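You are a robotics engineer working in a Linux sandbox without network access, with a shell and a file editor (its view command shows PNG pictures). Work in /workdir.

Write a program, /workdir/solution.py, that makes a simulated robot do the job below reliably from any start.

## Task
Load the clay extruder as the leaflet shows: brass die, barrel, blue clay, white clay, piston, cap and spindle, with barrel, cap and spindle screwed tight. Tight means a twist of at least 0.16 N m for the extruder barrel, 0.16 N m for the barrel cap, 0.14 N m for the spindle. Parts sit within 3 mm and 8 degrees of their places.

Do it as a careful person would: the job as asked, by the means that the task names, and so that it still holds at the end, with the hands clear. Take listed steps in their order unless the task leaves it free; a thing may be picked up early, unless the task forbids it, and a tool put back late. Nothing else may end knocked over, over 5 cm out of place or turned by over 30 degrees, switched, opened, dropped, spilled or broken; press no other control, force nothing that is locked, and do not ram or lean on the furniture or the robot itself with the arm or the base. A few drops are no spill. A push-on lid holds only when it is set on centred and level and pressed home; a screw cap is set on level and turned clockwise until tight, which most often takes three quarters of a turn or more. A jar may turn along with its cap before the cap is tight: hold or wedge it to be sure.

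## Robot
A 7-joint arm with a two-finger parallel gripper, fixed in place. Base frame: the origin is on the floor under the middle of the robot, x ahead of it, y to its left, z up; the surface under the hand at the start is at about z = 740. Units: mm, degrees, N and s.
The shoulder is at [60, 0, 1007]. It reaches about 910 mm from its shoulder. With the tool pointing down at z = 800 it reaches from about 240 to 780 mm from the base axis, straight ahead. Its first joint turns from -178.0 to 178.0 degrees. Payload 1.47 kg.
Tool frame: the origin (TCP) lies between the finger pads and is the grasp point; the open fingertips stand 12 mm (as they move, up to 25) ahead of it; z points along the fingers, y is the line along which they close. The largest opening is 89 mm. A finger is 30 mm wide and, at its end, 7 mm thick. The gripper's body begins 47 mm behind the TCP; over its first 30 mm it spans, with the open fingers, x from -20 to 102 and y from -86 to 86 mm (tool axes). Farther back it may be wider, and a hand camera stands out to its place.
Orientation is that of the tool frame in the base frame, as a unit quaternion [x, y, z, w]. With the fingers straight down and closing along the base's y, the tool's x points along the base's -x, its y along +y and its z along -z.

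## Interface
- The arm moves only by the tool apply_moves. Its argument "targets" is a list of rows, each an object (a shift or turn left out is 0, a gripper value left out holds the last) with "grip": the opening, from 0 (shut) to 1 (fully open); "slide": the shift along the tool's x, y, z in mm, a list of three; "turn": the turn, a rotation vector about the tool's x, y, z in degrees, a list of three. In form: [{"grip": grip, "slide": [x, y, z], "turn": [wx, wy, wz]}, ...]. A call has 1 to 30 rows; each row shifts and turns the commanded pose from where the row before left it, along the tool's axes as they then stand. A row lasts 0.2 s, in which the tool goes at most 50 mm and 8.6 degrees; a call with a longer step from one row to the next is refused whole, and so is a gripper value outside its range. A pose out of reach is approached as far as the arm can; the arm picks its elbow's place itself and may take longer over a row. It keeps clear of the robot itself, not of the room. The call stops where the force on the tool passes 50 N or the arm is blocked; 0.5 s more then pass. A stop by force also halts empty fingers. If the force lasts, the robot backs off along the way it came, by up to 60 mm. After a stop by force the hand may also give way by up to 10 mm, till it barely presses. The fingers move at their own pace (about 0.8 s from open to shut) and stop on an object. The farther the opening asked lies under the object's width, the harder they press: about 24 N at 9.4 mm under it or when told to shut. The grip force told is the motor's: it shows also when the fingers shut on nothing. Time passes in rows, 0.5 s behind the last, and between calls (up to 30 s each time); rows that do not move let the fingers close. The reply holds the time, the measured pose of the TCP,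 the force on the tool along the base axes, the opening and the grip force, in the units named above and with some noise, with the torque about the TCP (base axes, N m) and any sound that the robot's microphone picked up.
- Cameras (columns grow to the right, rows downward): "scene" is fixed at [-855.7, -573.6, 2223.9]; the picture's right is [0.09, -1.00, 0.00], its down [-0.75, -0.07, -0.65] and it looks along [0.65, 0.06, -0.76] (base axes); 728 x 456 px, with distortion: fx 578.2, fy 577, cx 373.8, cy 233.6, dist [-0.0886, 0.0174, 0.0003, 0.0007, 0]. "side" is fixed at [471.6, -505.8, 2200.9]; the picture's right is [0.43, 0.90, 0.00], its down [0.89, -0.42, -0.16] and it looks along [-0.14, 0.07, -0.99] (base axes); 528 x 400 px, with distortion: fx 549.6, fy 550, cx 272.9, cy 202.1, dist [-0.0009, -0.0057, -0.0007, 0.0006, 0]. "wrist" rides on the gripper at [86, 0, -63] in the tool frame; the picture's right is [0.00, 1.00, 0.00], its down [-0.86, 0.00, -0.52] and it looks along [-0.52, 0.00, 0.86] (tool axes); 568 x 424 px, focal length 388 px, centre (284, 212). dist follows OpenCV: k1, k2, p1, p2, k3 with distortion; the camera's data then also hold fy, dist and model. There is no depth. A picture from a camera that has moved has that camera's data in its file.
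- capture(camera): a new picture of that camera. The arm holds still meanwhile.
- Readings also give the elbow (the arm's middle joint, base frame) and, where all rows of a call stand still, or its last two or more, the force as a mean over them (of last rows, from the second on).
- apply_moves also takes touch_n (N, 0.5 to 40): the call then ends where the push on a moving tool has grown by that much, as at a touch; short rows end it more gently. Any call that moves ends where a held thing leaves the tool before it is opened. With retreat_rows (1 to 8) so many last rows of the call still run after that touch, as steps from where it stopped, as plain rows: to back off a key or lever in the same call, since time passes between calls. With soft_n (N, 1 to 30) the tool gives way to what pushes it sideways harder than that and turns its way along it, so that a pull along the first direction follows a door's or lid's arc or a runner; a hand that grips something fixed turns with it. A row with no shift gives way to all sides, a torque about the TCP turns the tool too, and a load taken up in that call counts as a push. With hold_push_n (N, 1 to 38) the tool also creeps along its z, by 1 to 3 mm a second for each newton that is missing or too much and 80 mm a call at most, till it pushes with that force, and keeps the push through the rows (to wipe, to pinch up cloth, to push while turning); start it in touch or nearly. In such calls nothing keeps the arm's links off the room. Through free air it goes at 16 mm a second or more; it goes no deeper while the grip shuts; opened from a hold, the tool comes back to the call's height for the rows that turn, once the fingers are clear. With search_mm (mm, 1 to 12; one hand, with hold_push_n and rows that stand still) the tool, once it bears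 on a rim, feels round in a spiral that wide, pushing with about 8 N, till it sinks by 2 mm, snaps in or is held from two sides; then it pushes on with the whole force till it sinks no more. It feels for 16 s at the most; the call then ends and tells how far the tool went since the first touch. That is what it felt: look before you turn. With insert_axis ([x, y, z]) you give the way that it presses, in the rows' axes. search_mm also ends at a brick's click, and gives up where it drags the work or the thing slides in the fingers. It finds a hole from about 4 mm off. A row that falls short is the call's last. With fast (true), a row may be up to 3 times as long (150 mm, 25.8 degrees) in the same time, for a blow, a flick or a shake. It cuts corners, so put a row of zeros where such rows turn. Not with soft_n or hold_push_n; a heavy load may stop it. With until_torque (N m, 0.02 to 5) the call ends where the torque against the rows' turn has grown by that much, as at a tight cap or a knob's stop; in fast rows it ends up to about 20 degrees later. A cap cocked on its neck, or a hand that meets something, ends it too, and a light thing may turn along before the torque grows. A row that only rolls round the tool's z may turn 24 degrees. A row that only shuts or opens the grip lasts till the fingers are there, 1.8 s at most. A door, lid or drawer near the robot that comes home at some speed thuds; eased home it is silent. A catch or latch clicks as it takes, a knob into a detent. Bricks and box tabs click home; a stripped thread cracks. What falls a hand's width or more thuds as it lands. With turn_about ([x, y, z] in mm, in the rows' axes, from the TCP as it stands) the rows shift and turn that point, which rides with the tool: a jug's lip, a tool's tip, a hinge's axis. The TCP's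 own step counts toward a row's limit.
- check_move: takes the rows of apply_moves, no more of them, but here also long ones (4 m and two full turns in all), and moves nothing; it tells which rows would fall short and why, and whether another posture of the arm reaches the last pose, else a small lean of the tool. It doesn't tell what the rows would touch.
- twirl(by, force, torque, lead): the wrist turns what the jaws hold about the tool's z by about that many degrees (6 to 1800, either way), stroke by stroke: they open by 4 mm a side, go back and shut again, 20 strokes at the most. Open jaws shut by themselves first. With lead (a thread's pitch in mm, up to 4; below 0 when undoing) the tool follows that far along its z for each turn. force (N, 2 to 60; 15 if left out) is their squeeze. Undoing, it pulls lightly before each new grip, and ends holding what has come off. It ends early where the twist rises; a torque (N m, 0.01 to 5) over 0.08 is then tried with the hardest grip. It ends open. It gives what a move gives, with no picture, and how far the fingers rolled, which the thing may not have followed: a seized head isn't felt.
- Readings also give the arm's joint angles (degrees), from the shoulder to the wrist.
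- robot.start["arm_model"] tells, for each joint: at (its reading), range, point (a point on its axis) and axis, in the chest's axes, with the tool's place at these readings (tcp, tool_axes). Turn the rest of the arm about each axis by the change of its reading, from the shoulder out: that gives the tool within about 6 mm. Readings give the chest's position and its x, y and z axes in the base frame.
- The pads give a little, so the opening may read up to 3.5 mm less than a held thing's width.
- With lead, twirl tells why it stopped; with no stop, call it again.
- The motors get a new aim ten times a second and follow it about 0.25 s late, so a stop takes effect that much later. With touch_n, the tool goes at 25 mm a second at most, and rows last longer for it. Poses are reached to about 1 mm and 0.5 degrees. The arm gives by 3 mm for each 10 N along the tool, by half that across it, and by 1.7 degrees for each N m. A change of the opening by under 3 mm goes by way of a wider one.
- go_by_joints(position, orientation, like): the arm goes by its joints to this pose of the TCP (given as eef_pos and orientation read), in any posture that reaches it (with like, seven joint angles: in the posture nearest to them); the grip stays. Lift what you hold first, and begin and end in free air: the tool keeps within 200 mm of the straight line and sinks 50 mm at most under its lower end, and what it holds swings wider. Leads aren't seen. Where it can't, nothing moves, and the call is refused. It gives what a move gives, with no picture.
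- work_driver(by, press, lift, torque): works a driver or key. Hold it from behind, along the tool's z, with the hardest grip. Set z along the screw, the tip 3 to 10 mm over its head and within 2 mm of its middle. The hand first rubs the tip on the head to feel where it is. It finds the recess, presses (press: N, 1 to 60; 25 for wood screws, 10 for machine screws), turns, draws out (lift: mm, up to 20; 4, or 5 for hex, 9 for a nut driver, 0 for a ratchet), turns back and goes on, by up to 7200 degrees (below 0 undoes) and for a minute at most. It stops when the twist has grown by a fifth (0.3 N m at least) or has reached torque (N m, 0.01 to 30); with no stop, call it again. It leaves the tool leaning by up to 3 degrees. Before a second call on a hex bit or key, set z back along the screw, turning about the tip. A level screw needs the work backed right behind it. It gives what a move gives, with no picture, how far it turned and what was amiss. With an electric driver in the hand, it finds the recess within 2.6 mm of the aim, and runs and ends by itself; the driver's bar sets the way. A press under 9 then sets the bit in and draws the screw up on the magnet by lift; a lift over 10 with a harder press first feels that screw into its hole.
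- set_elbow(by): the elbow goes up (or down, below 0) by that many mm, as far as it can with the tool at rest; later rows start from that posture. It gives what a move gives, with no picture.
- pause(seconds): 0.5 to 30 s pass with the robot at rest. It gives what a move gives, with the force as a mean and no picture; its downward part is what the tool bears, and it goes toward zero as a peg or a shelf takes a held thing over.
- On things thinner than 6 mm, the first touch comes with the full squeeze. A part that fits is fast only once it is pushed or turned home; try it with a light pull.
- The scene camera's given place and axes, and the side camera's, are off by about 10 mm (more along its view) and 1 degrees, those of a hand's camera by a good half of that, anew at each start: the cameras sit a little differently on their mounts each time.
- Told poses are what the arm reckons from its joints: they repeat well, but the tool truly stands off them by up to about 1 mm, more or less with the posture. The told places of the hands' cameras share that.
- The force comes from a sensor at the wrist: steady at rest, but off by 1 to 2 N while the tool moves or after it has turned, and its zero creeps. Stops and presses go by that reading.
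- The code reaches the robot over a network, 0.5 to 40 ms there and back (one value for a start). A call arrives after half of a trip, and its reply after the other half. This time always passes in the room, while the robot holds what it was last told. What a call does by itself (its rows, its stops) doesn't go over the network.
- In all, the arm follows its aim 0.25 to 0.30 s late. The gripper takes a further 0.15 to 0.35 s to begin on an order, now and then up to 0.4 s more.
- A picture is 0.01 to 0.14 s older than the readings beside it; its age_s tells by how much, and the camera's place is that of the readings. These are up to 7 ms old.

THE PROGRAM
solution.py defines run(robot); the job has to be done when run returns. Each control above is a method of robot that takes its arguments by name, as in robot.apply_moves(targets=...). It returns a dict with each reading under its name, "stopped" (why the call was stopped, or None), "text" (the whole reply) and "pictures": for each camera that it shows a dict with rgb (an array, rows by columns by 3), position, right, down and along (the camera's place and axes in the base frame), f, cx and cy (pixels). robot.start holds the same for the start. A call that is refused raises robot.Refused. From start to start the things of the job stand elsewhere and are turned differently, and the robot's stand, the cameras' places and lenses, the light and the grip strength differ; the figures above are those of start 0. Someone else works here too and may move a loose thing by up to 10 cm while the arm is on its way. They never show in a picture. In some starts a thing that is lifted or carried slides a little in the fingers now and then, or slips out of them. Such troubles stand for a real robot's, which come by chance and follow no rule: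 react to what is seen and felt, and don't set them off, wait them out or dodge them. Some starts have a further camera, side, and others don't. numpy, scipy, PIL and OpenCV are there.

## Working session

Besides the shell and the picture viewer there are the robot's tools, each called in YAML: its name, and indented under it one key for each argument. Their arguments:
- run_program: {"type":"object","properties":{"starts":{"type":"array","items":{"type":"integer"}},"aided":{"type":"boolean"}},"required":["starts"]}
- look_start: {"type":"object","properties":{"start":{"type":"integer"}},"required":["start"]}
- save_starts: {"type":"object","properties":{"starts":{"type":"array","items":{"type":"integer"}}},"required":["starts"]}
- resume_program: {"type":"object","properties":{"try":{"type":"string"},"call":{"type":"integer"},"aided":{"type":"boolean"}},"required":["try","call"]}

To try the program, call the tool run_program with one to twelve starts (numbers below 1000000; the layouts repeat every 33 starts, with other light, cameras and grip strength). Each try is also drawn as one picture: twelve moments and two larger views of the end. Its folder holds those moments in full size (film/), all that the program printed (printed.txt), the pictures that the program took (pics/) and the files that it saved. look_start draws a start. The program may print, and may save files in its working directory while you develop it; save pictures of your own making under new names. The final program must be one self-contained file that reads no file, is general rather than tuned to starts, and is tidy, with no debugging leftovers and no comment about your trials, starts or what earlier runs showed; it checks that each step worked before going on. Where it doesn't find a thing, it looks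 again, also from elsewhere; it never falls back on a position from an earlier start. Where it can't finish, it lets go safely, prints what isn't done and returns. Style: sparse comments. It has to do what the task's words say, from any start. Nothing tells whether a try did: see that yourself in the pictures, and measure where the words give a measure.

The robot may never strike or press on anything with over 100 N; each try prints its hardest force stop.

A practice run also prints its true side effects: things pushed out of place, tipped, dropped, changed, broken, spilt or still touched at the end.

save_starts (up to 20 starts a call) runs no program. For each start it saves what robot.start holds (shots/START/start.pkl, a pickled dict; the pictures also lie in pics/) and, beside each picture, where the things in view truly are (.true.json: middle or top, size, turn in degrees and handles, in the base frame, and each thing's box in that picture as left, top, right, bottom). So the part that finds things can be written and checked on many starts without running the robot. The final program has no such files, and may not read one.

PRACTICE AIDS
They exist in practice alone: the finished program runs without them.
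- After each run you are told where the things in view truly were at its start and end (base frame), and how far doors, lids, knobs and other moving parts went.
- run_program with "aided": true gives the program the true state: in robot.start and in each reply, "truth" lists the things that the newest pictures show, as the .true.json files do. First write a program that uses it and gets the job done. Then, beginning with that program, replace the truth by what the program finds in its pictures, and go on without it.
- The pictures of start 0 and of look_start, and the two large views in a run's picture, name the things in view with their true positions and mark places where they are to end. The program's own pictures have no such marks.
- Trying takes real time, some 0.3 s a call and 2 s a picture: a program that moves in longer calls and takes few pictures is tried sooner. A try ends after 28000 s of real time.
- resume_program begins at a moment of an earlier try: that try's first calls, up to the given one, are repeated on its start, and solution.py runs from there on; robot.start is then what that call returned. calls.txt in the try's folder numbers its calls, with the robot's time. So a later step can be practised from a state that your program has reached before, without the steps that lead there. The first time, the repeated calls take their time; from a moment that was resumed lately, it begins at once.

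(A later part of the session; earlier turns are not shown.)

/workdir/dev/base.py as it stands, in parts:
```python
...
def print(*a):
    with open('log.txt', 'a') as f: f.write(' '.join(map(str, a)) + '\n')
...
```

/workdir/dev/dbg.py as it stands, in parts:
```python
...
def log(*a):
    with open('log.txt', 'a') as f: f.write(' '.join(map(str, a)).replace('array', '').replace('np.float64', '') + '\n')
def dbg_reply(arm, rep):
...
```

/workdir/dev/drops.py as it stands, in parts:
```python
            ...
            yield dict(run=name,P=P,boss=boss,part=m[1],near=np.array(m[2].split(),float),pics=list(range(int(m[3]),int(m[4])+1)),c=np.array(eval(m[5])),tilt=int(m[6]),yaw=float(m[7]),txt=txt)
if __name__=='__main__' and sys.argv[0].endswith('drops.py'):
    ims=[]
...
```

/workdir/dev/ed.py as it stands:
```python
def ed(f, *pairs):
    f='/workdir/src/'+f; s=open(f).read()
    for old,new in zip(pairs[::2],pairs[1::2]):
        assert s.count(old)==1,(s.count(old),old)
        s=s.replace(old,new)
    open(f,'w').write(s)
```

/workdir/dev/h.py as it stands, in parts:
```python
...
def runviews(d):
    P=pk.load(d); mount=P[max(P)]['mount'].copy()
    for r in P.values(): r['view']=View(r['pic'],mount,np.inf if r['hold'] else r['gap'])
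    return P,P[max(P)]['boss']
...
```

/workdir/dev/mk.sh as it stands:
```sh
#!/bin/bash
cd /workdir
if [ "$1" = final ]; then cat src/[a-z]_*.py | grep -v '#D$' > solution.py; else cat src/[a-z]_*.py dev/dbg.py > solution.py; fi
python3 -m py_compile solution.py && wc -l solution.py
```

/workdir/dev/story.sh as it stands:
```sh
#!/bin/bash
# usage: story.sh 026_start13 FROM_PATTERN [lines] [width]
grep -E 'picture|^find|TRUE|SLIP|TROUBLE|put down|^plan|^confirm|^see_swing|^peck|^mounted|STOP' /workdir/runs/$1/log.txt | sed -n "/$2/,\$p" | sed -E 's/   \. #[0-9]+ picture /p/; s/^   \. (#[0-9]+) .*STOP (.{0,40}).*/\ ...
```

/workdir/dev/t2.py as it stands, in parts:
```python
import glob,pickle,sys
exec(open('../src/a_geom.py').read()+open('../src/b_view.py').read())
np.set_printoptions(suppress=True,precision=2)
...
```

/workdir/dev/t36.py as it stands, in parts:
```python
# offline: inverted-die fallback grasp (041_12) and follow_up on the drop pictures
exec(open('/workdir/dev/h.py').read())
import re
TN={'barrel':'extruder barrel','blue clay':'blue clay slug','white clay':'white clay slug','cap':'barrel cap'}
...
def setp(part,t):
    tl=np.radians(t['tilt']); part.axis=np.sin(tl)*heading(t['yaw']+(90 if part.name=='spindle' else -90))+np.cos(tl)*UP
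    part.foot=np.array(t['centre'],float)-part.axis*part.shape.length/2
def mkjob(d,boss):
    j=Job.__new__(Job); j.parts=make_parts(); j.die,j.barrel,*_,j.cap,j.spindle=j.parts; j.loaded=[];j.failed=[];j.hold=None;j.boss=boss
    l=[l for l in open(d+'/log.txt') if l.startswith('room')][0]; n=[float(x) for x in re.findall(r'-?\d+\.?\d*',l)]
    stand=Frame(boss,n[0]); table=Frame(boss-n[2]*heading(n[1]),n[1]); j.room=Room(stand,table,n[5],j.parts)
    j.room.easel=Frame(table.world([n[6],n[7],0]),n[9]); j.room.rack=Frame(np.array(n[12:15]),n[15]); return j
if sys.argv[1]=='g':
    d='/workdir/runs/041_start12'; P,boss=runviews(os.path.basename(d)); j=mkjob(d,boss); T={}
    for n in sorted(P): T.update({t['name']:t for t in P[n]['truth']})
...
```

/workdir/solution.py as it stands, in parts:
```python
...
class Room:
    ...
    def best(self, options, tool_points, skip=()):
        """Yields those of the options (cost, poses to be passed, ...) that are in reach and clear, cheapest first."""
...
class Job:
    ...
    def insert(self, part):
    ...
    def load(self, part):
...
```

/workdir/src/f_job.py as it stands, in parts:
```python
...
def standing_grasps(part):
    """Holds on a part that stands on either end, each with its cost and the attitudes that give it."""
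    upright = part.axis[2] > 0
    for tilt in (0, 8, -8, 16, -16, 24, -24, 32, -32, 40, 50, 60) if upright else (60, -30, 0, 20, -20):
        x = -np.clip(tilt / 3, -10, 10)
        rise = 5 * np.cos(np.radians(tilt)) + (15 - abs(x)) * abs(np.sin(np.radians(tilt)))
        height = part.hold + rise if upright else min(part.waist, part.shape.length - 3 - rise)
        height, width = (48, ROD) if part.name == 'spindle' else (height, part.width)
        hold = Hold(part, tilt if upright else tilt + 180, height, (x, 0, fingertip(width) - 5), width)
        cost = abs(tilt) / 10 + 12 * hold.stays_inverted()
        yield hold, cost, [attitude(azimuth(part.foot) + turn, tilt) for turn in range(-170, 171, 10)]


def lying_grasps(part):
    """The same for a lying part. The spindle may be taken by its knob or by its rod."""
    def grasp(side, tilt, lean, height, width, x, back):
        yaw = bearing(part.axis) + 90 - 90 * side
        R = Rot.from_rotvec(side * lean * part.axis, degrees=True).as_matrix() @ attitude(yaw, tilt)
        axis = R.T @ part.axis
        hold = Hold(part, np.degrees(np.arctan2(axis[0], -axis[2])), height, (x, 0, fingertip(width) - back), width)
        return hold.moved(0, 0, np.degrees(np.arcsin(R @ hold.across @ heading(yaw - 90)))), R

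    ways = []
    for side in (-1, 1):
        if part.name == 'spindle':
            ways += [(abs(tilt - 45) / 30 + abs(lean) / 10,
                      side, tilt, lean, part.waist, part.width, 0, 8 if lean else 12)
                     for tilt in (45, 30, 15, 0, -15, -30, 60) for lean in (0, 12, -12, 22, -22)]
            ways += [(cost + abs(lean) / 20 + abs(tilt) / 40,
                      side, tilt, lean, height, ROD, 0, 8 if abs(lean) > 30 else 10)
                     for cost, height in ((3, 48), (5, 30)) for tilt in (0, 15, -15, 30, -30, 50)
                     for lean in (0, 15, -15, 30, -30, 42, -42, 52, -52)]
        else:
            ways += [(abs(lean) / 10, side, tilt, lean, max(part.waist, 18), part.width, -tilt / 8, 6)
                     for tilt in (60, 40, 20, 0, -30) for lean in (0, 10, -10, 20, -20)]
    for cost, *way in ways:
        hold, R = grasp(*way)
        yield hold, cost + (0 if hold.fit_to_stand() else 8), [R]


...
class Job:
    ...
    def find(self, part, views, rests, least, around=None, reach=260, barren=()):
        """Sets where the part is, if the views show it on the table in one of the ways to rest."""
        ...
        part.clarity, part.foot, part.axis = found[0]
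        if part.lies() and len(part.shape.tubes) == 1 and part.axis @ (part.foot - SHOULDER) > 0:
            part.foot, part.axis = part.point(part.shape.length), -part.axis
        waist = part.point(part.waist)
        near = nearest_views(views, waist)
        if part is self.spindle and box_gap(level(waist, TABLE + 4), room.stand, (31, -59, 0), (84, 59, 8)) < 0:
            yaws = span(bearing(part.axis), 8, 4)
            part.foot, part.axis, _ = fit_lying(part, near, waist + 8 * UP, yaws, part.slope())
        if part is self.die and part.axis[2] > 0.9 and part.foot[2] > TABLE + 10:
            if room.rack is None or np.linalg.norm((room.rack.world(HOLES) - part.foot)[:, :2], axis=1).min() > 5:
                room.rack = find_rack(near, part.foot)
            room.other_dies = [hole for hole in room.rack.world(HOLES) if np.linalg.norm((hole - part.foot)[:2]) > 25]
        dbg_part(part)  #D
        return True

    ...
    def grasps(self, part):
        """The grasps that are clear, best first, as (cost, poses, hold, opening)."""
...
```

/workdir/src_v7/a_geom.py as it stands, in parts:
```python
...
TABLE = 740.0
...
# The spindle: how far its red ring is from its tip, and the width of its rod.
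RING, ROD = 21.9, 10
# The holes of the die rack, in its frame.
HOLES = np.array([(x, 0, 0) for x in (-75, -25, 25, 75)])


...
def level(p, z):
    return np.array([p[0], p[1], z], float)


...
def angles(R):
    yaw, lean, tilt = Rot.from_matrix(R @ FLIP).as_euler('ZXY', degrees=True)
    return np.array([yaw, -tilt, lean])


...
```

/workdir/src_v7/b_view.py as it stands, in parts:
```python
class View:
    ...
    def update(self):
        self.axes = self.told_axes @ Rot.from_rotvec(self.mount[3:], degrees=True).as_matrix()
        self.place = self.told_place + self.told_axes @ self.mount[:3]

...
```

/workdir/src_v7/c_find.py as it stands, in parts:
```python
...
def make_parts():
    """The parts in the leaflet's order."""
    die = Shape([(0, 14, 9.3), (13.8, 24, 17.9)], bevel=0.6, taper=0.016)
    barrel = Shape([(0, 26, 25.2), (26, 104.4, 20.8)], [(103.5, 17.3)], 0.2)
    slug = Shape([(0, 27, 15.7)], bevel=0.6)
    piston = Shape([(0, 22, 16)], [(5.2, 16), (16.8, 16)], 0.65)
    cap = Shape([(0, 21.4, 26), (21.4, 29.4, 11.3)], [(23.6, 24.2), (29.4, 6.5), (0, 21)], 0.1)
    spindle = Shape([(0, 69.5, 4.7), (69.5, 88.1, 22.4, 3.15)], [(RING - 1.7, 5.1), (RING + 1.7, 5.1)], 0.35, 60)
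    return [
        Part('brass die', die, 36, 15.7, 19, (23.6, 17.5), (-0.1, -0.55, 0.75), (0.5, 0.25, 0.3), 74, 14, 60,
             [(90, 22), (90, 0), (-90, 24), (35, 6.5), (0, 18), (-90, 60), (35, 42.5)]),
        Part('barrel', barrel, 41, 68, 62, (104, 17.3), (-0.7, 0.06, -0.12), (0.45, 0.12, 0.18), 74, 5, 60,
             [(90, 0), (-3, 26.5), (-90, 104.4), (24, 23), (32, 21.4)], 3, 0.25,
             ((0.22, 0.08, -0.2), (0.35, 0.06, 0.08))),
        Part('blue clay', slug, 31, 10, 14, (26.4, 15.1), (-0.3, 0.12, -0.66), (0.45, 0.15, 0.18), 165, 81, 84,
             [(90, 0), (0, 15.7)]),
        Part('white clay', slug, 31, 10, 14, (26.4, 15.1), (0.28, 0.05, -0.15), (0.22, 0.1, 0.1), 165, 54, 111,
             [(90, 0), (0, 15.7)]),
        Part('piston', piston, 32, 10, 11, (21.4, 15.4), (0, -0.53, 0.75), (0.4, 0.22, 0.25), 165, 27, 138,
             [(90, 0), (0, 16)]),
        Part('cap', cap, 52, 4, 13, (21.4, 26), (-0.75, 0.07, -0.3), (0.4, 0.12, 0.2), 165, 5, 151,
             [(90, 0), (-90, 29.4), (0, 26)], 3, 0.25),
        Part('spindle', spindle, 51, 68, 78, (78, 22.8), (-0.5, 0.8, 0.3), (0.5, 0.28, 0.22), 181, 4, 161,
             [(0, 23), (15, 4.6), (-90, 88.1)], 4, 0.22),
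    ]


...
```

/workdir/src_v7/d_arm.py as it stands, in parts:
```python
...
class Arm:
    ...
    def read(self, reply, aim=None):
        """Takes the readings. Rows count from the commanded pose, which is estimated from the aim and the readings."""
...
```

run_program:
  starts: [3,12,6,11,16,25]
  aided: true

```text
start 3: the program ran to its end; ended at 1132 s after 600 calls; force stops 0; side effects: none; picture: runs/042_start3/film.png
truly, at the start (base frame, mm): brass die middle [472.0, -338.0, 774.0], turned -139.0 degrees; blue clay slug middle [35.0, -544.0, 753.0], turned 145.0 degrees; white clay slug middle [183.0, -535.0, 753.0], turned -32.0 degrees; piston middle [305.0, -277.0, 751.0], turned 100.0 degrees; extruder barrel middle [74.0, -467.0, 792.0], turned 148.0 degrees; barrel cap middle [479.0, -559.0, 755.0], turned -17.0 degrees; spindle middle [123.0, -604.0, 763.0], turned 130.0 degrees
truly, at the end (base frame, mm): brass die middle [422.0, -394.0, 788.0], turned -167.0 degrees; blue clay slug middle [35.0, -544.0, 753.0], turned 145.0 degrees; white clay slug middle [183.0, -535.0, 753.0], turned -32.0 degrees; piston middle [305.0, -277.0, 751.0], turned 100.0 degrees; extruder barrel middle [74.0, -467.0, 792.0], turned 148.0 degrees; barrel cap middle [479.0, -559.0, 755.0], turned -17.0 degrees; spindle middle [123.0, -604.0, 763.0], turned 130.0 degrees; black die middle [435.0, -369.0, 774.0], turned -139.0 degrees; steel die middle [510.0, -305.0, 774.0], turned -139.0 degrees; die rack middle [453.0, -354.0, 758.0], turned -139.0 degrees
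Not done: brass die, barrel, blue clay, white clay, piston, cap, spindle. Stopped at the brass die: it is not to be seen

start 12: the program ran to its end; ended at 937 s after 390 calls; force stops 0; side effects: none; picture: runs/042_start12/film.png
truly, at the start (base frame, mm): brass die middle [220.0, 505.0, 774.0], turned -62.0 degrees; blue clay slug middle [565.0, 241.0, 753.0], turned 107.0 degrees; white clay slug middle [368.0, 342.0, 753.0], turned 137.0 degrees; piston middle [517.0, 512.0, 751.0], turned 124.0 degrees; extruder barrel middle [432.0, 208.0, 792.0], turned 125.0 degrees; barrel cap middle [580.0, 445.0, 755.0], turned 155.0 degrees; spindle middle [442.0, 464.0, 763.0], turned 84.0 degrees
truly, at the end (base frame, mm): brass die middle [477.0, 343.0, 812.0], turned 6.0 degrees; blue clay slug middle [565.0, 241.0, 753.0], turned 107.0 degrees; white clay slug middle [368.0, 342.0, 753.0], turned 137.0 degrees; piston middle [517.0, 512.0, 751.0], turned 124.0 degrees; extruder barrel middle [515.0, 260.0, 764.0], turned 124.0 degrees; barrel cap middle [580.0, 445.0, 755.0], turned 155.0 degrees; spindle middle [439.0, 551.0, 763.0], turned 71.0 degrees; black die middle [242.0, 461.0, 774.0], turned -65.0 degrees
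Not done: barrel, blue clay, white clay, piston, cap, spindle. Stopped at the barrel: there is no room to grasp it

start 6: the program ran to its end; ended at 3134 s after 1587 calls; force stops 0; side effects: ext barrel was dropped, not set down; ext spindle was dropped, not set down; picture: runs/042_start6/film.png
truly, at the start (base frame, mm): brass die middle [342.0, 679.0, 774.0], turned -50.0 degrees; blue clay slug middle [643.0, 124.0, 753.0], turned 132.0 degrees; white clay slug middle [320.0, 298.0, 753.0], turned 106.0 degrees; piston middle [393.0, 507.0, 751.0], turned -127.0 degrees; extruder barrel middle [563.0, 196.0, 792.0], turned -164.0 degrees; barrel cap middle [461.0, 271.0, 755.0], turned -105.0 degrees; spindle middle [359.0, 426.0, 763.0], turned -165.0 degrees
truly, at the end (base frame, mm): brass die middle [442.0, 378.0, 812.0], turned -124.0 degrees; blue clay slug middle [442.0, 378.0, 837.0], turned 159.0 degrees; white clay slug middle [441.0, 379.0, 864.0], turned 60.0 degrees; piston middle [442.0, 378.0, 889.0], turned 32.0 degrees; extruder barrel middle [442.0, 378.0, 853.0], turned -59.0 degrees; barrel cap middle [442.0, 378.0, 906.0], turned -10.0 degrees; spindle middle [-116.0, 159.0, 90.0], turned -26.0 degrees; black die middle [375.0, 641.0, 774.0], turned -50.0 degrees
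Not done: spindle. Stopped at the spindle: it is not to be seen

start 11: the program ran to its end; ended at 859 s after 519 calls; force stops 0; side effects: ext clay blue on the floor; picture: runs/042_start11/film.png
truly, at the start (base frame, mm): brass die middle [338.0, 566.0, 774.0], turned -48.0 degrees; blue clay slug middle [638.0, 76.0, 753.0], turned 141.0 degrees; white clay slug middle [720.0, 26.0, 753.0], turned -37.0 degrees; piston middle [450.0, 341.0, 751.0], turned 48.0 degrees; extruder barrel middle [504.0, 253.0, 792.0], turned 135.0 degrees; barrel cap middle [594.0, 164.0, 755.0], turned 124.0 degrees; spindle middle [667.0, 433.0, 763.0], turned -94.0 degrees; leaflet middle [850.0, 177.0, 873.0], turned -39.0 degrees
truly, at the end (base frame, mm): brass die middle [512.0, 307.0, 812.0], turned -165.0 degrees; blue clay slug middle [655.0, -256.0, 13.0], turned -80.0 degrees; white clay slug middle [754.0, 7.0, 753.0], turned -8.0 degrees; piston middle [450.0, 341.0, 751.0], turned 48.0 degrees; extruder barrel middle [513.0, 308.0, 853.0], turned 136.0 degrees; barrel cap middle [591.0, 166.0, 755.0], turned 123.0 degrees; spindle middle [667.0, 433.0, 763.0], turned -94.0 degrees; black die middle [371.0, 529.0, 774.0], turned -48.0 degrees; steel die middle [305.0, 603.0, 774.0], turned -48.0 degrees; die rack middle [355.0, 548.0, 758.0], turned -48.0 degrees
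Not done: blue clay, white clay, piston, cap, spindle. Stopped at the blue clay: it is not to be seen

start 16: the program ran to its end; ended at 981 s after 425 calls; force stops 0; side effects: none; picture: runs/042_start16/film.png
truly, at the start (base frame, mm): brass die middle [365.0, 532.0, 774.0], turned -46.0 degrees; blue clay slug middle [583.0, 263.0, 753.0], turned -10.0 degrees; white clay slug middle [429.0, 231.0, 753.0], turned -92.0 degrees; piston middle [205.0, 534.0, 751.0], turned 118.0 degrees; extruder barrel middle [499.0, 532.0, 792.0], turned 174.0 degrees; barrel cap middle [589.0, 102.0, 755.0], turned -49.0 degrees; spindle middle [242.0, 448.0, 763.0], turned -164.0 degrees; black die middle [399.0, 496.0, 774.0], turned -46.0 degrees; steel die middle [330.0, 568.0, 774.0], turned -46.0 degrees; die rack middle [382.0, 514.0, 758.0], turned -46.0 degrees
truly, at the end (base frame, mm): brass die middle [477.0, 343.0, 812.0], turned -93.0 degrees; blue clay slug middle [583.0, 263.0, 753.0], turned -10.0 degrees; white clay slug middle [429.0, 231.0, 753.0], turned -92.0 degrees; piston middle [205.0, 534.0, 751.0], turned 118.0 degrees; extruder barrel middle [633.0, 393.0, 764.0], turned 143.0 degrees; barrel cap middle [589.0, 102.0, 755.0], turned -49.0 degrees; spindle middle [221.0, 424.0, 755.0], turned -179.0 degrees; black die middle [399.0, 496.0, 774.0], turned -46.0 degrees; die rack middle [382.0, 514.0, 758.0], turned -46.0 degrees
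Not done: barrel, blue clay, white clay, piston, cap, spindle. Stopped at the barrel: there is no room to grasp it

start 25: the program ran to its end; ended at 1041 s after 488 calls; force stops 0; side effects: none; picture: runs/042_start25/film.png
truly, at the start (base frame, mm): brass die middle [342.0, 517.0, 774.0], turned -39.0 degrees; blue clay slug middle [453.0, 359.0, 753.0], turned -33.0 degrees; white clay slug middle [649.0, 61.0, 753.0], turned 90.0 degrees; piston middle [458.0, 241.0, 751.0], turned 126.0 degrees; extruder barrel middle [548.0, 545.0, 792.0], turned -71.0 degrees; barrel cap middle [594.0, 108.0, 755.0], turned -20.0 degrees; spindle middle [340.0, 307.0, 763.0], turned -1.0 degrees; black die middle [381.0, 486.0, 774.0], turned -39.0 degrees
truly, at the end (base frame, mm): brass die middle [513.0, 308.0, 812.0], turned -146.0 degrees; blue clay slug middle [474.0, 298.0, 753.0], turned 106.0 degrees; white clay slug middle [649.0, 61.0, 753.0], turned 90.0 degrees; piston middle [458.0, 241.0, 751.0], turned 126.0 degrees; extruder barrel middle [513.0, 308.0, 853.0], turned 64.0 degrees; barrel cap middle [594.0, 108.0, 755.0], turned -20.0 degrees; spindle middle [321.0, 301.0, 763.0], turned 29.0 degrees; black die middle [381.0, 486.0, 774.0], turned -39.0 degrees; die rack middle [362.0, 502.0, 758.0], turned -39.0 degrees; steel die middle [303.0, 549.0, 774.0], turned -39.0 degrees
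Not done: blue clay, white clay, piston, cap, spindle. Stopped at the blue clay: there is no room to grasp it
```

```bash
cd /workdir
dev/mk.sh final; python3 - <<'E'
import cv2,numpy as np,sys
sys.path.insert(0,'dev'); import pk
ims=[]
for s,name in ((3,'brass die'),(12,'extruder barrel'),(16,'extruder barrel'),(25,'blue clay slug')):
    P=pk.load(f'042_start{s}'); best=None
    for n in sorted(P)[-40:]:
        t=[t for t in P[n]['truth'] if t['name']==name]
        if t:
            pic=P[n]['pic']; v=np.array(t[0]['centre'])-pic['position']; d=np.linalg.norm(v); c=v@pic['along']/d
            sc=d+900*(1-c)+100*(1+pic['along'][2])
            if best is None or sc<best[0]: best=(sc,n,t[0])
    print(s,best[1],best[2]['centre'],best[2]['tilt'],best[2]['yaw'])
    ims.append(cv2.resize(P[best[1]]['pic']['rgb'][...,::-1],(426,318)))
cv2.imwrite('pics/v.png',np.vstack([np.hstack(ims[:2]),np.hstack(ims[2:])]))
E
dev/story.sh 042_start3 'SLIP brass' 8 140
```

```text
1518 solution.py
3 150 [422.0, -394.0, 788.0] 0 -167.0
12 75 [515.0, 260.0, 764.0] 93 124.0
16 75 [633.0, 393.0, 764.0] 93 143.0
25 70 [474.0, 298.0, 753.0] 0 106.0
SLIP brass die at [415 -399 904] row 5 of 17
TROUBLE brass die the held thing left the tool
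p26 ..p28 find brass die [(0.21, 55, ([426, -388, 789])), (0.12, 90, ([397 , -381, 758 ])), (0.11, 90, ([447, -320 , 758 ])), (0, 55, ([418,
 TRUE brass die [422, -394, 788] tilt 0 yaw -167 err [4 5 1] 
p29 ..p31 find brass die [(0.16, 55, ([423, -387, 789])), (0.08, 90, ([398, -380, 758 ])), (0.05, 55, ([411, -413, 753])), (0.03, 0, ([434, 
find brass die [(0.11, 90, ([447, -320 , 758 ])), (0.07, 90, ([381, -393, 758 ])), (0.06, 55, ([379, -406, 789])), (0.06, 55, ([381, -404, 7
p32 ..p42 find blue clay [(0.56, 0, ([35 , -543, 753])), (0.14, 0, ([183 , -534, 753])), (0.06, 0, ([479, -568, 753]))]
 TRUE blue clay [35, -544, 753] tilt 0 yaw 145 err [-0 0 0] 
```

View /workdir/pics/v.png

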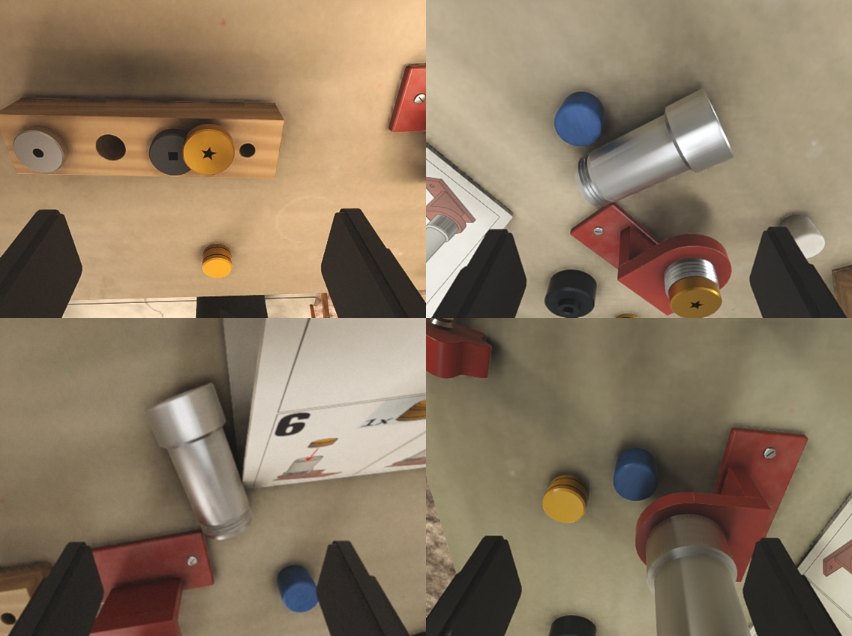

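```bash
cd /workdir; python3 - <<'E'
import sys
sys.path.insert(0,'/workdir/dev')
from ed import ed
ed('c_find.py', "[(90, 22), (90, 0), (-90, 24), (35, 6.5), (0, 18), (-90, 60), (35, 42.5)]", "[(90, 22), (90, 0), (-90, 24), (35, 6.5), (0, 18), (90, 36), (-90, 60), (35, 42.5)]")
ed('f_job.py', "if part is self.die and part.axis[2] > 0.9 and part.foot[2] > TABLE + 10:", "if part is self.die and part.axis[2] > 0.9 and 10 < part.foot[2] - TABLE < 30:")
E
cat > dev/t37.py <<'E'
# offline: which awkward landings have a grasp
src=open('/workdir/dev/t36.py').read(); exec(src[:src.index("if sys.argv[1]=='g'")])
def case(run,name):
    d='/workdir/runs/'+run; P,boss=runviews(run); j=mkjob(d,boss); T={}
    for n in sorted(P): T.update({t['name']:t for t in P[n]['truth']})
    k=[p.name for p in j.parts].index(name); j.loaded=j.parts[:k]
    for p in j.parts: setp(p,T[TN.get(p.name,p.name)])
    return j,j.parts[k],P
if __name__=='__main__' and len(sys.argv)<2:
  for run,name in (('042_start3','brass die'),('042_start12','barrel'),('042_start16','barrel'),('042_start25','blue clay')):
    j,part,P=case(run,name); t0=time.time()
    print(run,[(round(g[0],1),angles(g[1][0][1]).round().tolist(),round(g[2].tilt),round(g[2].height),g[3]) for g in islice(j.grasps(part),2)],'%.1fs'%(time.time()-t0))
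    for o in j.parts:
        if o is not part and o not in j.loaded and np.linalg.norm(o.foot-part.foot)<160:
            f,o.foot=o.foot,None; g=next(j.grasps(part),None); o.foot=f; print('   without',o.name,g and (round(g[0],1),angles(g[1][0][1]).round().tolist()))
    if name=='brass die':
        j.room.other_dies=[]
        for ns in ((26,27,28),(29,30,31)):
            tr=part.foot.copy(); rack=j.room.rack; print('  find',j.find(part,[P[n]['view'] for n in ns],part.rests,0.12,level(tr,760),60),part.foot-tr,part.axis,round(part.clarity,2),rack is j.room.rack)
E
python3 dev/t37.py 2>&1 | sed 's/np.float64//g'
```

```text
042_start3 [((0.3), [-47.0, -0.0, 0.0], 0, 21, 52), ((0.4), [-57.0, -0.0, 0.0], 0, 21, 52)] 0.3s
  find True [-0.46  0.59  0.  ] [0. 0. 1.] 0.47 True
  find True [-0.2  -0.48  0.  ] [0. 0. 1.] 0.38 True
042_start12 [] 0.2s
   without blue clay ((9.6), [33.0, -30.0, 10.0])
   without white clay None
042_start16 [] 0.2s
   without blue clay None
042_start25 [((21.4), [6.0, 60.0, 0.0], 60, 17, 47)] 1.2s
   without piston ((19.9), [6.0, 60.0, 0.0])
   without spindle ((20.9), [6.0, 60.0, 0.0])
```

```bash
cd /workdir; python3 - <<'E'
import sys
sys.path.insert(0,'/workdir/dev')
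from ed import ed
ed('f_job.py',
"""            ways += [(abs(lean) / 10, side, tilt, lean, max(part.waist, 18), part.width, -tilt / 8, 6)
                     for tilt in (60, 40, 20, 0, -30) for lean in (0, 10, -10, 20, -20)]
""",
"""            places = [(0, max(part.waist, 18), part.width)]
            places += [(5, 44, part.width), (8, 82, part.width), (10, 16, 50), (12, 98, part.width)] * (part.name == 'barrel')
            ways += [(cost + abs(lean) / 10, side, tilt, lean, height, width, -tilt / 8, 6)
                     for cost, height, width in places for tilt in (60, 40, 20, 0, -30)
                     for lean in (0, 10, -10, 20, -20)]
""",
"(0, 8, -8, 16, -16, 24, -24, 32, -32, 40, 50, 60) if upright", "(0, 8, -8, 16, -16, 24, -24, 32, -32, 40, -40, 50, 60, 66) if upright")
E
python3 dev/t37.py 2>&1 | sed 's/np.float64//g' | grep -v find; grep -E '^find blue|TRUE blue|^find piston' runs/042_start25/log.txt | tail -4 | cut -c1-110;  grep -E '^room' runs/042_start16/log.txt | cut -c1-150
```

```text
042_start3 [((0.3), [-47.0, -0.0, 0.0], 0, 21, 52), ((0.4), [-57.0, -0.0, 0.0], 0, 21, 52)] 0.5s
042_start12 [((15.5), [33.0, -30.0, 10.0], 63, 44, 57), ((15.9), [33.0, -30.0, 10.0], 63, 44, 49)] 0.5s
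   without blue clay ((9.6), [33.0, -30.0, 10.0])
   without white clay ((15.5), [33.0, -30.0, 10.0])
042_start16 [] 0.6s
   without blue clay None
042_start25 [((21.4), [6.0, 60.0, 0.0], 60, 17, 47)] 1.4s
   without piston ((19.9), [6.0, 60.0, 0.0])
   without spindle ((20.9), [6.0, 60.0, 0.0])
  TRUE blue clay [474.0, 298.0, 753.0] tilt 0 yaw 106.0 err [-0.5 -0.5  0.5] 
find blue clay [(0.41, 0, ([473.5, 297.7, 753.5])), (0.17, 90, ([471.5, 296.9, 755.7]))]
  TRUE blue clay [474.0, 298.0, 753.0] tilt 0 yaw 106.0 err [-0.5 -0.3  0.5] 
find piston [(0.46, 0, ([458.2, 240.4, 751. ])), (0.12, 90, ([459.3, 236.5, 756. ])), (0.01, 90, ([492.5,  71.
room 45.0 45.0 [198.   0.  74.] 562.0 easel (([ 299.8, -308.3,    0. ]), (41.5)) [ 0.6 -0.2] rack (([382.5, 512.4, 740. ]), (133.5)) [382.0, 514.0, 75
```

```bash
cd /workdir; python3 - <<'E'
import sys
sys.path.insert(0,'/workdir/dev')
from ed import ed
ed('f_job.py',
"""            places += [(5, 44, part.width), (8, 82, part.width), (10, 16, 50), (12, 98, part.width)] * (part.name == 'barrel')
""",
"""            if part.name == 'barrel':
                places += [(5, 44, part.width), (8, 82, part.width), (10, 16, COLLAR)]
""",
"(0, 8, -8, 16, -16, 24, -24, 32, -32, 40, -40, 50, 60, 66) if upright", "(0, 8, -8, 16, -16, 24, -24, 32, -32, 40, 50, 60) if upright")
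ed('a_geom.py',
"""RING, ROD = 21.9, 10
""",
"""RING, ROD = 21.9, 10
# The width of the barrel's threaded collar.
COLLAR = 50
""")
E
python3 dev/t37.py 2>&1 | sed 's/np.float64//g' | grep -E '^042'
cp -r src src_v8; dev/mk.sh final; awk 'length>120' solution.py | wc -l; grep -c -E 'dbg|#D' solution.py; diff final_036.py solution.py | grep -c '^[<>]'; cp solution.py final_043.py
```

```text
042_start3 [((0.3), [-47.0, -0.0, 0.0], 0, 21, 52), ((0.4), [-57.0, -0.0, 0.0], 0, 21, 52)] 0.5s
042_start12 [((15.5), [33.0, -30.0, 10.0], 63, 44, 57), ((15.9), [33.0, -30.0, 10.0], 63, 44, 49)] 0.4s
042_start16 [] 0.5s
042_start25 [((21.4), [6.0, 60.0, 0.0], 60, 17, 47)] 1.3s
1524 solution.py
0
0
66
```

run_program:
  starts: [20001,20004,20007,20010,20013,20016,20019,20022,20025,20028,20031,20036]

```text
start 20001: the program ran to its end; ended at 681 s after 252 calls; force stops 0; side effects: none; picture: runs/043_start20001/film.png
truly, at the start (base frame, mm): brass die middle [472.0, -338.0, 774.0], turned -139.0 degrees; blue clay slug middle [35.0, -544.0, 753.0], turned 145.0 degrees; white clay slug middle [183.0, -535.0, 753.0], turned -32.0 degrees; piston middle [305.0, -277.0, 751.0], turned 100.0 degrees; extruder barrel middle [74.0, -467.0, 792.0], turned 148.0 degrees; barrel cap middle [479.0, -559.0, 755.0], turned -17.0 degrees; spindle middle [123.0, -604.0, 763.0], turned 130.0 degrees
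truly, at the end (base frame, mm): blue clay slug middle [238.0, -512.0, 837.0], turned 171.0 degrees; white clay slug middle [238.0, -513.0, 864.0], turned 128.0 degrees; piston middle [236.0, -512.0, 889.0], turned 74.0 degrees; extruder barrel middle [237.0, -513.0, 853.0], turned 165.0 degrees; barrel cap middle [237.0, -513.0, 906.0], turned -38.0 degrees; spindle middle [237.0, -513.0, 945.0], turned -107.0 degrees; black die middle [434.0, -370.0, 774.0], turned -139.0 degrees; die rack middle [453.0, -354.0, 758.0], turned -139.0 degrees

start 20004: the program ran to its end; ended at 613 s after 212 calls; force stops 0; side effects: none; picture: runs/043_start20004/film.png
truly, at the start (base frame, mm): brass die middle [342.0, 679.0, 774.0], turned -50.0 degrees; blue clay slug middle [643.0, 124.0, 753.0], turned 132.0 degrees; white clay slug middle [320.0, 298.0, 753.0], turned 106.0 degrees; piston middle [393.0, 507.0, 751.0], turned -127.0 degrees; extruder barrel middle [563.0, 196.0, 792.0], turned -164.0 degrees; barrel cap middle [461.0, 271.0, 755.0], turned -105.0 degrees; spindle middle [359.0, 426.0, 763.0], turned -165.0 degrees; leaflet middle [728.0, 365.0, 873.0], turned -47.0 degrees
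truly, at the end (base frame, mm): brass die middle [441.0, 379.0, 812.0], turned 56.0 degrees; blue clay slug middle [442.0, 378.0, 837.0], turned 161.0 degrees; white clay slug middle [442.0, 377.0, 864.0], turned 53.0 degrees; piston middle [441.0, 379.0, 889.0], turned -139.0 degrees; extruder barrel middle [442.0, 378.0, 853.0], turned -141.0 degrees; barrel cap middle [442.0, 378.0, 906.0], turned -28.0 degrees; spindle middle [442.0, 378.0, 945.0], turned 44.0 degrees; leaflet middle [728.0, 365.0, 873.0], turned -47.0 degrees

start 20007: the program ran to its end; ended at 630 s after 233 calls; force stops 0; side effects: none; picture: runs/043_start20007/film.png
truly, at the start (base frame, mm): brass die middle [325.0, 534.0, 774.0], turned -48.0 degrees; blue clay slug middle [741.0, 91.0, 753.0], turned -35.0 degrees; white clay slug middle [312.0, 425.0, 753.0], turned -95.0 degrees; piston middle [184.0, 512.0, 751.0], turned -11.0 degrees; extruder barrel middle [607.0, 164.0, 792.0], turned -144.0 degrees; barrel cap middle [527.0, 307.0, 755.0], turned 131.0 degrees; spindle middle [638.0, 292.0, 763.0], turned -33.0 degrees; steel die middle [292.0, 571.0, 774.0], turned -48.0 degrees; black die middle [359.0, 496.0, 774.0], turned -48.0 degrees; die rack middle [342.0, 515.0, 758.0], turned -48.0 degrees
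truly, at the end (base frame, mm): brass die middle [513.0, 379.0, 812.0], turned -141.0 degrees; blue clay slug middle [512.0, 378.0, 837.0], turned -6.0 degrees; white clay slug middle [512.0, 380.0, 864.0], turned -119.0 degrees; piston middle [512.0, 378.0, 889.0], turned -47.0 degrees; extruder barrel middle [513.0, 378.0, 853.0], turned -120.0 degrees; barrel cap middle [513.0, 378.0, 906.0], turned -32.0 degrees; spindle middle [513.0, 379.0, 945.0], turned -170.0 degrees; black die middle [359.0, 496.0, 774.0], turned -48.0 degrees; die rack middle [342.0, 515.0, 758.0], turned -48.0 degrees; steel die middle [292.0, 570.0, 774.0], turned -48.0 degrees

start 20010: the program ran to its end; ended at 617 s after 218 calls; force stops 0; side effects: none; picture: runs/043_start20010/film.png
truly, at the start (base frame, mm): brass die middle [220.0, 505.0, 774.0], turned -62.0 degrees; blue clay slug middle [565.0, 241.0, 753.0], turned 107.0 degrees; white clay slug middle [368.0, 342.0, 753.0], turned 137.0 degrees; piston middle [517.0, 512.0, 751.0], turned 124.0 degrees; extruder barrel middle [432.0, 208.0, 792.0], turned 125.0 degrees; barrel cap middle [580.0, 445.0, 755.0], turned 155.0 degrees; spindle middle [442.0, 464.0, 763.0], turned 84.0 degrees; black die middle [243.0, 461.0, 774.0], turned -62.0 degrees; die rack middle [231.0, 483.0, 758.0], turned -62.0 degrees; steel die middle [196.0, 549.0, 774.0], turned -62.0 degrees
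truly, at the end (base frame, mm): brass die middle [478.0, 343.0, 812.0], turned -134.0 degrees; blue clay slug middle [478.0, 344.0, 837.0], turned 119.0 degrees; white clay slug middle [478.0, 342.0, 864.0], turned 123.0 degrees; piston middle [477.0, 343.0, 889.0], turned 121.0 degrees; extruder barrel middle [477.0, 343.0, 853.0], turned 135.0 degrees; barrel cap middle [477.0, 343.0, 906.0], turned 145.0 degrees; spindle middle [477.0, 343.0, 945.0], turned 43.0 degrees; black die middle [243.0, 461.0, 774.0], turned -62.0 degrees; die rack middle [231.0, 483.0, 758.0], turned -62.0 degrees

start 20013: the program ran to its end; ended at 649 s after 250 calls; force stops 0; side effects: none; picture: runs/043_start20013/film.png
truly, at the start (base frame, mm): brass die middle [471.0, 595.0, 774.0], turned -43.0 degrees; blue clay slug middle [571.0, 20.0, 753.0], turned -19.0 degrees; white clay slug middle [634.0, 107.0, 753.0], turned 95.0 degrees; piston middle [403.0, 342.0, 751.0], turned 32.0 degrees; extruder barrel middle [664.0, 329.0, 792.0], turned 56.0 degrees; barrel cap middle [537.0, 198.0, 755.0], turned 111.0 degrees; spindle middle [233.0, 539.0, 763.0], turned 7.0 degrees; black die middle [507.0, 560.0, 774.0], turned -43.0 degrees; die rack middle [489.0, 577.0, 758.0], turned -43.0 degrees; steel die middle [434.0, 629.0, 774.0], turned -43.0 degrees
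truly, at the end (base frame, mm): brass die middle [513.0, 308.0, 812.0], turned -124.0 degrees; blue clay slug middle [514.0, 307.0, 837.0], turned 10.0 degrees; white clay slug middle [512.0, 308.0, 864.0], turned 111.0 degrees; piston middle [512.0, 307.0, 889.0], turned 16.0 degrees; extruder barrel middle [513.0, 308.0, 853.0], turned -28.0 degrees; barrel cap middle [513.0, 308.0, 906.0], turned -177.0 degrees; spindle middle [513.0, 307.0, 945.0], turned 31.0 degrees; black die middle [507.0, 560.0, 774.0], turned -43.0 degrees

start 20016: the program ran to its end; ended at 747 s after 279 calls; force stops 0; side effects: none; picture: runs/043_start20016/film.png
truly, at the start (base frame, mm): brass die middle [246.0, 436.0, 774.0], turned -56.0 degrees; blue clay slug middle [719.0, 120.0, 753.0], turned -55.0 degrees; white clay slug middle [585.0, 14.0, 753.0], turned 2.0 degrees; piston middle [245.0, 291.0, 751.0], turned 70.0 degrees; extruder barrel middle [561.0, 195.0, 792.0], turned -70.0 degrees; barrel cap middle [662.0, 179.0, 755.0], turned 47.0 degrees; spindle middle [379.0, 265.0, 763.0], turned 134.0 degrees; black die middle [273.0, 395.0, 774.0], turned -56.0 degrees; die rack middle [259.0, 416.0, 758.0], turned -56.0 degrees; leaflet middle [830.0, 244.0, 873.0], turned -44.0 degrees
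truly, at the end (base frame, mm): brass die middle [478.0, 272.0, 812.0], turned -150.0 degrees; blue clay slug middle [476.0, 273.0, 837.0], turned 7.0 degrees; white clay slug middle [478.0, 272.0, 864.0], turned 34.0 degrees; piston middle [477.0, 272.0, 889.0], turned 44.0 degrees; extruder barrel middle [477.0, 272.0, 853.0], turned -58.0 degrees; barrel cap middle [477.0, 272.0, 906.0], turned 101.0 degrees; spindle middle [477.0, 272.0, 945.0], turned 30.0 degrees; black die middle [273.0, 395.0, 774.0], turned -56.0 degrees; die rack middle [259.0, 416.0, 758.0], turned -56.0 degrees

start 20019: the program ran to its end; ended at 679 s after 266 calls; force stops 0; side effects: none; picture: runs/043_start20019/film.png
truly, at the start (base frame, mm): brass die middle [410.0, 752.0, 774.0], turned -57.0 degrees; blue clay slug middle [578.0, 194.0, 753.0], turned -116.0 degrees; white clay slug middle [383.0, 445.0, 753.0], turned 109.0 degrees; piston middle [445.0, 508.0, 751.0], turned -142.0 degrees; extruder barrel middle [540.0, 363.0, 792.0], turned 28.0 degrees; barrel cap middle [736.0, 151.0, 755.0], turned 39.0 degrees; spindle middle [266.0, 557.0, 763.0], turned -104.0 degrees; black die middle [437.0, 710.0, 774.0], turned -57.0 degrees
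truly, at the end (base frame, mm): brass die middle [513.0, 450.0, 812.0], turned -48.0 degrees; blue clay slug middle [513.0, 448.0, 837.0], turned -91.0 degrees; white clay slug middle [513.0, 448.0, 864.0], turned 94.0 degrees; piston middle [513.0, 449.0, 889.0], turned -145.0 degrees; extruder barrel middle [513.0, 449.0, 853.0], turned 35.0 degrees; barrel cap middle [513.0, 449.0, 906.0], turned 68.0 degrees; spindle middle [513.0, 449.0, 945.0], turned 64.0 degrees

start 20022: the program ran to its end; ended at 723 s after 277 calls; force stops 0; side effects: none; picture: runs/043_start20022/film.png
truly, at the start (base frame, mm): brass die middle [411.0, 462.0, 774.0], turned -28.0 degrees; blue clay slug middle [591.0, -24.0, 753.0], turned 179.0 degrees; white clay slug middle [475.0, 207.0, 753.0], turned -46.0 degrees; piston middle [332.0, 338.0, 751.0], turned -139.0 degrees; extruder barrel middle [644.0, 130.0, 792.0], turned 87.0 degrees; barrel cap middle [728.0, 82.0, 755.0], turned -130.0 degrees; spindle middle [383.0, 232.0, 763.0], turned -128.0 degrees; steel die middle [367.0, 485.0, 774.0], turned -28.0 degrees; black die middle [456.0, 439.0, 774.0], turned -28.0 degrees; die rack middle [433.0, 450.0, 758.0], turned -28.0 degrees
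truly, at the end (base frame, mm): brass die middle [513.0, 238.0, 812.0], turned 27.0 degrees; blue clay slug middle [512.0, 238.0, 837.0], turned -150.0 degrees; white clay slug middle [512.0, 236.0, 864.0], turned -88.0 degrees; piston middle [513.0, 237.0, 889.0], turned -166.0 degrees; extruder barrel middle [513.0, 237.0, 853.0], turned 102.0 degrees; barrel cap middle [513.0, 237.0, 906.0], turned -77.0 degrees; spindle middle [513.0, 237.0, 945.0], turned 21.0 degrees; black die middle [456.0, 439.0, 774.0], turned -28.0 degrees; die rack middle [433.0, 450.0, 758.0], turned -28.0 degrees; steel die middle [367.0, 485.0, 774.0], turned -28.0 degrees

start 20025: the program ran to its end; ended at 622 s after 228 calls; force stops 0; side effects: none; picture: runs/043_start20025/film.png
truly, at the start (base frame, mm): brass die middle [583.0, 534.0, 774.0], turned -42.0 degrees; blue clay slug middle [736.0, 17.0, 753.0], turned -102.0 degrees; white clay slug middle [680.0, 87.0, 753.0], turned -126.0 degrees; piston middle [512.0, 411.0, 751.0], turned 116.0 degrees; extruder barrel middle [433.0, 354.0, 792.0], turned 155.0 degrees; barrel cap middle [468.0, 201.0, 755.0], turned 134.0 degrees; spindle middle [605.0, 194.0, 763.0], turned 8.0 degrees
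truly, at the end (base frame, mm): brass die middle [583.0, 308.0, 812.0], turned 53.0 degrees; blue clay slug middle [583.0, 309.0, 837.0], turned -66.0 degrees; white clay slug middle [583.0, 306.0, 864.0], turned -104.0 degrees; piston middle [583.0, 307.0, 889.0], turned 64.0 degrees; extruder barrel middle [583.0, 308.0, 853.0], turned 139.0 degrees; barrel cap middle [583.0, 308.0, 906.0], turned 162.0 degrees; spindle middle [583.0, 308.0, 945.0], turned -172.0 degrees

start 20028: the program ran to its end; ended at 659 s after 238 calls; force stops 0; side effects: none; picture: runs/043_start20028/film.png
truly, at the start (base frame, mm): brass die middle [298.0, 511.0, 774.0], turned -58.0 degrees; blue clay slug middle [609.0, 365.0, 753.0], turned 96.0 degrees; white clay slug middle [617.0, 92.0, 753.0], turned -100.0 degrees; piston middle [510.0, 439.0, 751.0], turned -176.0 degrees; extruder barrel middle [261.0, 295.0, 792.0], turned 123.0 degrees; barrel cap middle [475.0, 197.0, 755.0], turned 120.0 degrees; spindle middle [409.0, 306.0, 763.0], turned 177.0 degrees; black die middle [325.0, 468.0, 774.0], turned -58.0 degrees; steel die middle [272.0, 553.0, 774.0], turned -58.0 degrees; die rack middle [312.0, 490.0, 758.0], turned -58.0 degrees
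truly, at the end (base frame, mm): brass die middle [477.0, 272.0, 812.0], turned -139.0 degrees; blue clay slug middle [476.0, 272.0, 837.0], turned 16.0 degrees; white clay slug middle [477.0, 273.0, 864.0], turned -84.0 degrees; piston middle [478.0, 272.0, 889.0], turned 176.0 degrees; extruder barrel middle [477.0, 272.0, 853.0], turned 101.0 degrees; barrel cap middle [477.0, 272.0, 906.0], turned -129.0 degrees; spindle middle [477.0, 272.0, 945.0], turned 21.0 degrees; black die middle [325.0, 468.0, 774.0], turned -58.0 degrees; die rack middle [311.0, 489.0, 758.0], turned -58.0 degrees

start 20031: the program ran to its end; ended at 627 s after 222 calls; force stops 0; side effects: none; picture: runs/043_start20031/film.png
truly, at the start (base frame, mm): brass die middle [545.0, -170.0, 774.0], turned -123.0 degrees; blue clay slug middle [147.0, -578.0, 753.0], turned 19.0 degrees; white clay slug middle [264.0, -420.0, 753.0], turned 57.0 degrees; piston middle [652.0, -251.0, 751.0], turned -67.0 degrees; extruder barrel middle [538.0, -466.0, 792.0], turned -28.0 degrees; barrel cap middle [295.0, -258.0, 755.0], turned -50.0 degrees; spindle middle [361.0, -171.0, 763.0], turned 138.0 degrees; black die middle [518.0, -212.0, 774.0], turned -123.0 degrees; die rack middle [532.0, -191.0, 758.0], turned -123.0 degrees; steel die middle [573.0, -128.0, 774.0], turned -123.0 degrees; slip tub middle [824.0, -223.0, 783.0], turned -135.0 degrees
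truly, at the end (base frame, mm): brass die middle [307.0, -372.0, 812.0], turned 131.0 degrees; blue clay slug middle [307.0, -371.0, 837.0], turned 73.0 degrees; white clay slug middle [308.0, -371.0, 864.0], turned 151.0 degrees; piston middle [308.0, -371.0, 889.0], turned -99.0 degrees; extruder barrel middle [308.0, -371.0, 853.0], turned -36.0 degrees; barrel cap middle [308.0, -371.0, 906.0], turned -156.0 degrees; spindle middle [307.0, -371.0, 946.0], turned -72.0 degrees; black die middle [518.0, -212.0, 774.0], turned -123.0 degrees

start 20036: the program ran to its end; ended at 824 s after 402 calls; force stops 0; side effects: none; picture: runs/043_start20036/film.png
truly, at the start (base frame, mm): brass die middle [242.0, 619.0, 774.0], turned -26.0 degrees; blue clay slug middle [614.0, 218.0, 753.0], turned 4.0 degrees; white clay slug middle [417.0, 445.0, 753.0], turned -148.0 degrees; piston middle [441.0, 527.0, 751.0], turned -34.0 degrees; extruder barrel middle [292.0, 400.0, 792.0], turned -167.0 degrees; barrel cap middle [430.0, 300.0, 755.0], turned -130.0 degrees; spindle middle [519.0, 661.0, 763.0], turned -78.0 degrees; black die middle [286.0, 597.0, 774.0], turned -26.0 degrees; die rack middle [264.0, 608.0, 758.0], turned -26.0 degrees; steel die middle [197.0, 642.0, 774.0], turned -26.0 degrees
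truly, at the end (base frame, mm): brass die middle [478.0, 415.0, 812.0], turned -135.0 degrees; blue clay slug middle [477.0, 413.0, 837.0], turned 29.0 degrees; white clay slug middle [478.0, 414.0, 864.0], turned -178.0 degrees; piston middle [477.0, 413.0, 889.0], turned -99.0 degrees; extruder barrel middle [477.0, 414.0, 853.0], turned -180.0 degrees; barrel cap middle [477.0, 414.0, 906.0], turned -89.0 degrees; spindle middle [437.0, 416.0, 784.0], turned -22.0 degrees; black die middle [286.0, 597.0, 774.0], turned -26.0 degrees; die rack middle [264.0, 608.0, 758.0], turned -26.0 degrees
Not done: spindle. Stopped at the spindle: there is no room to grasp it
```

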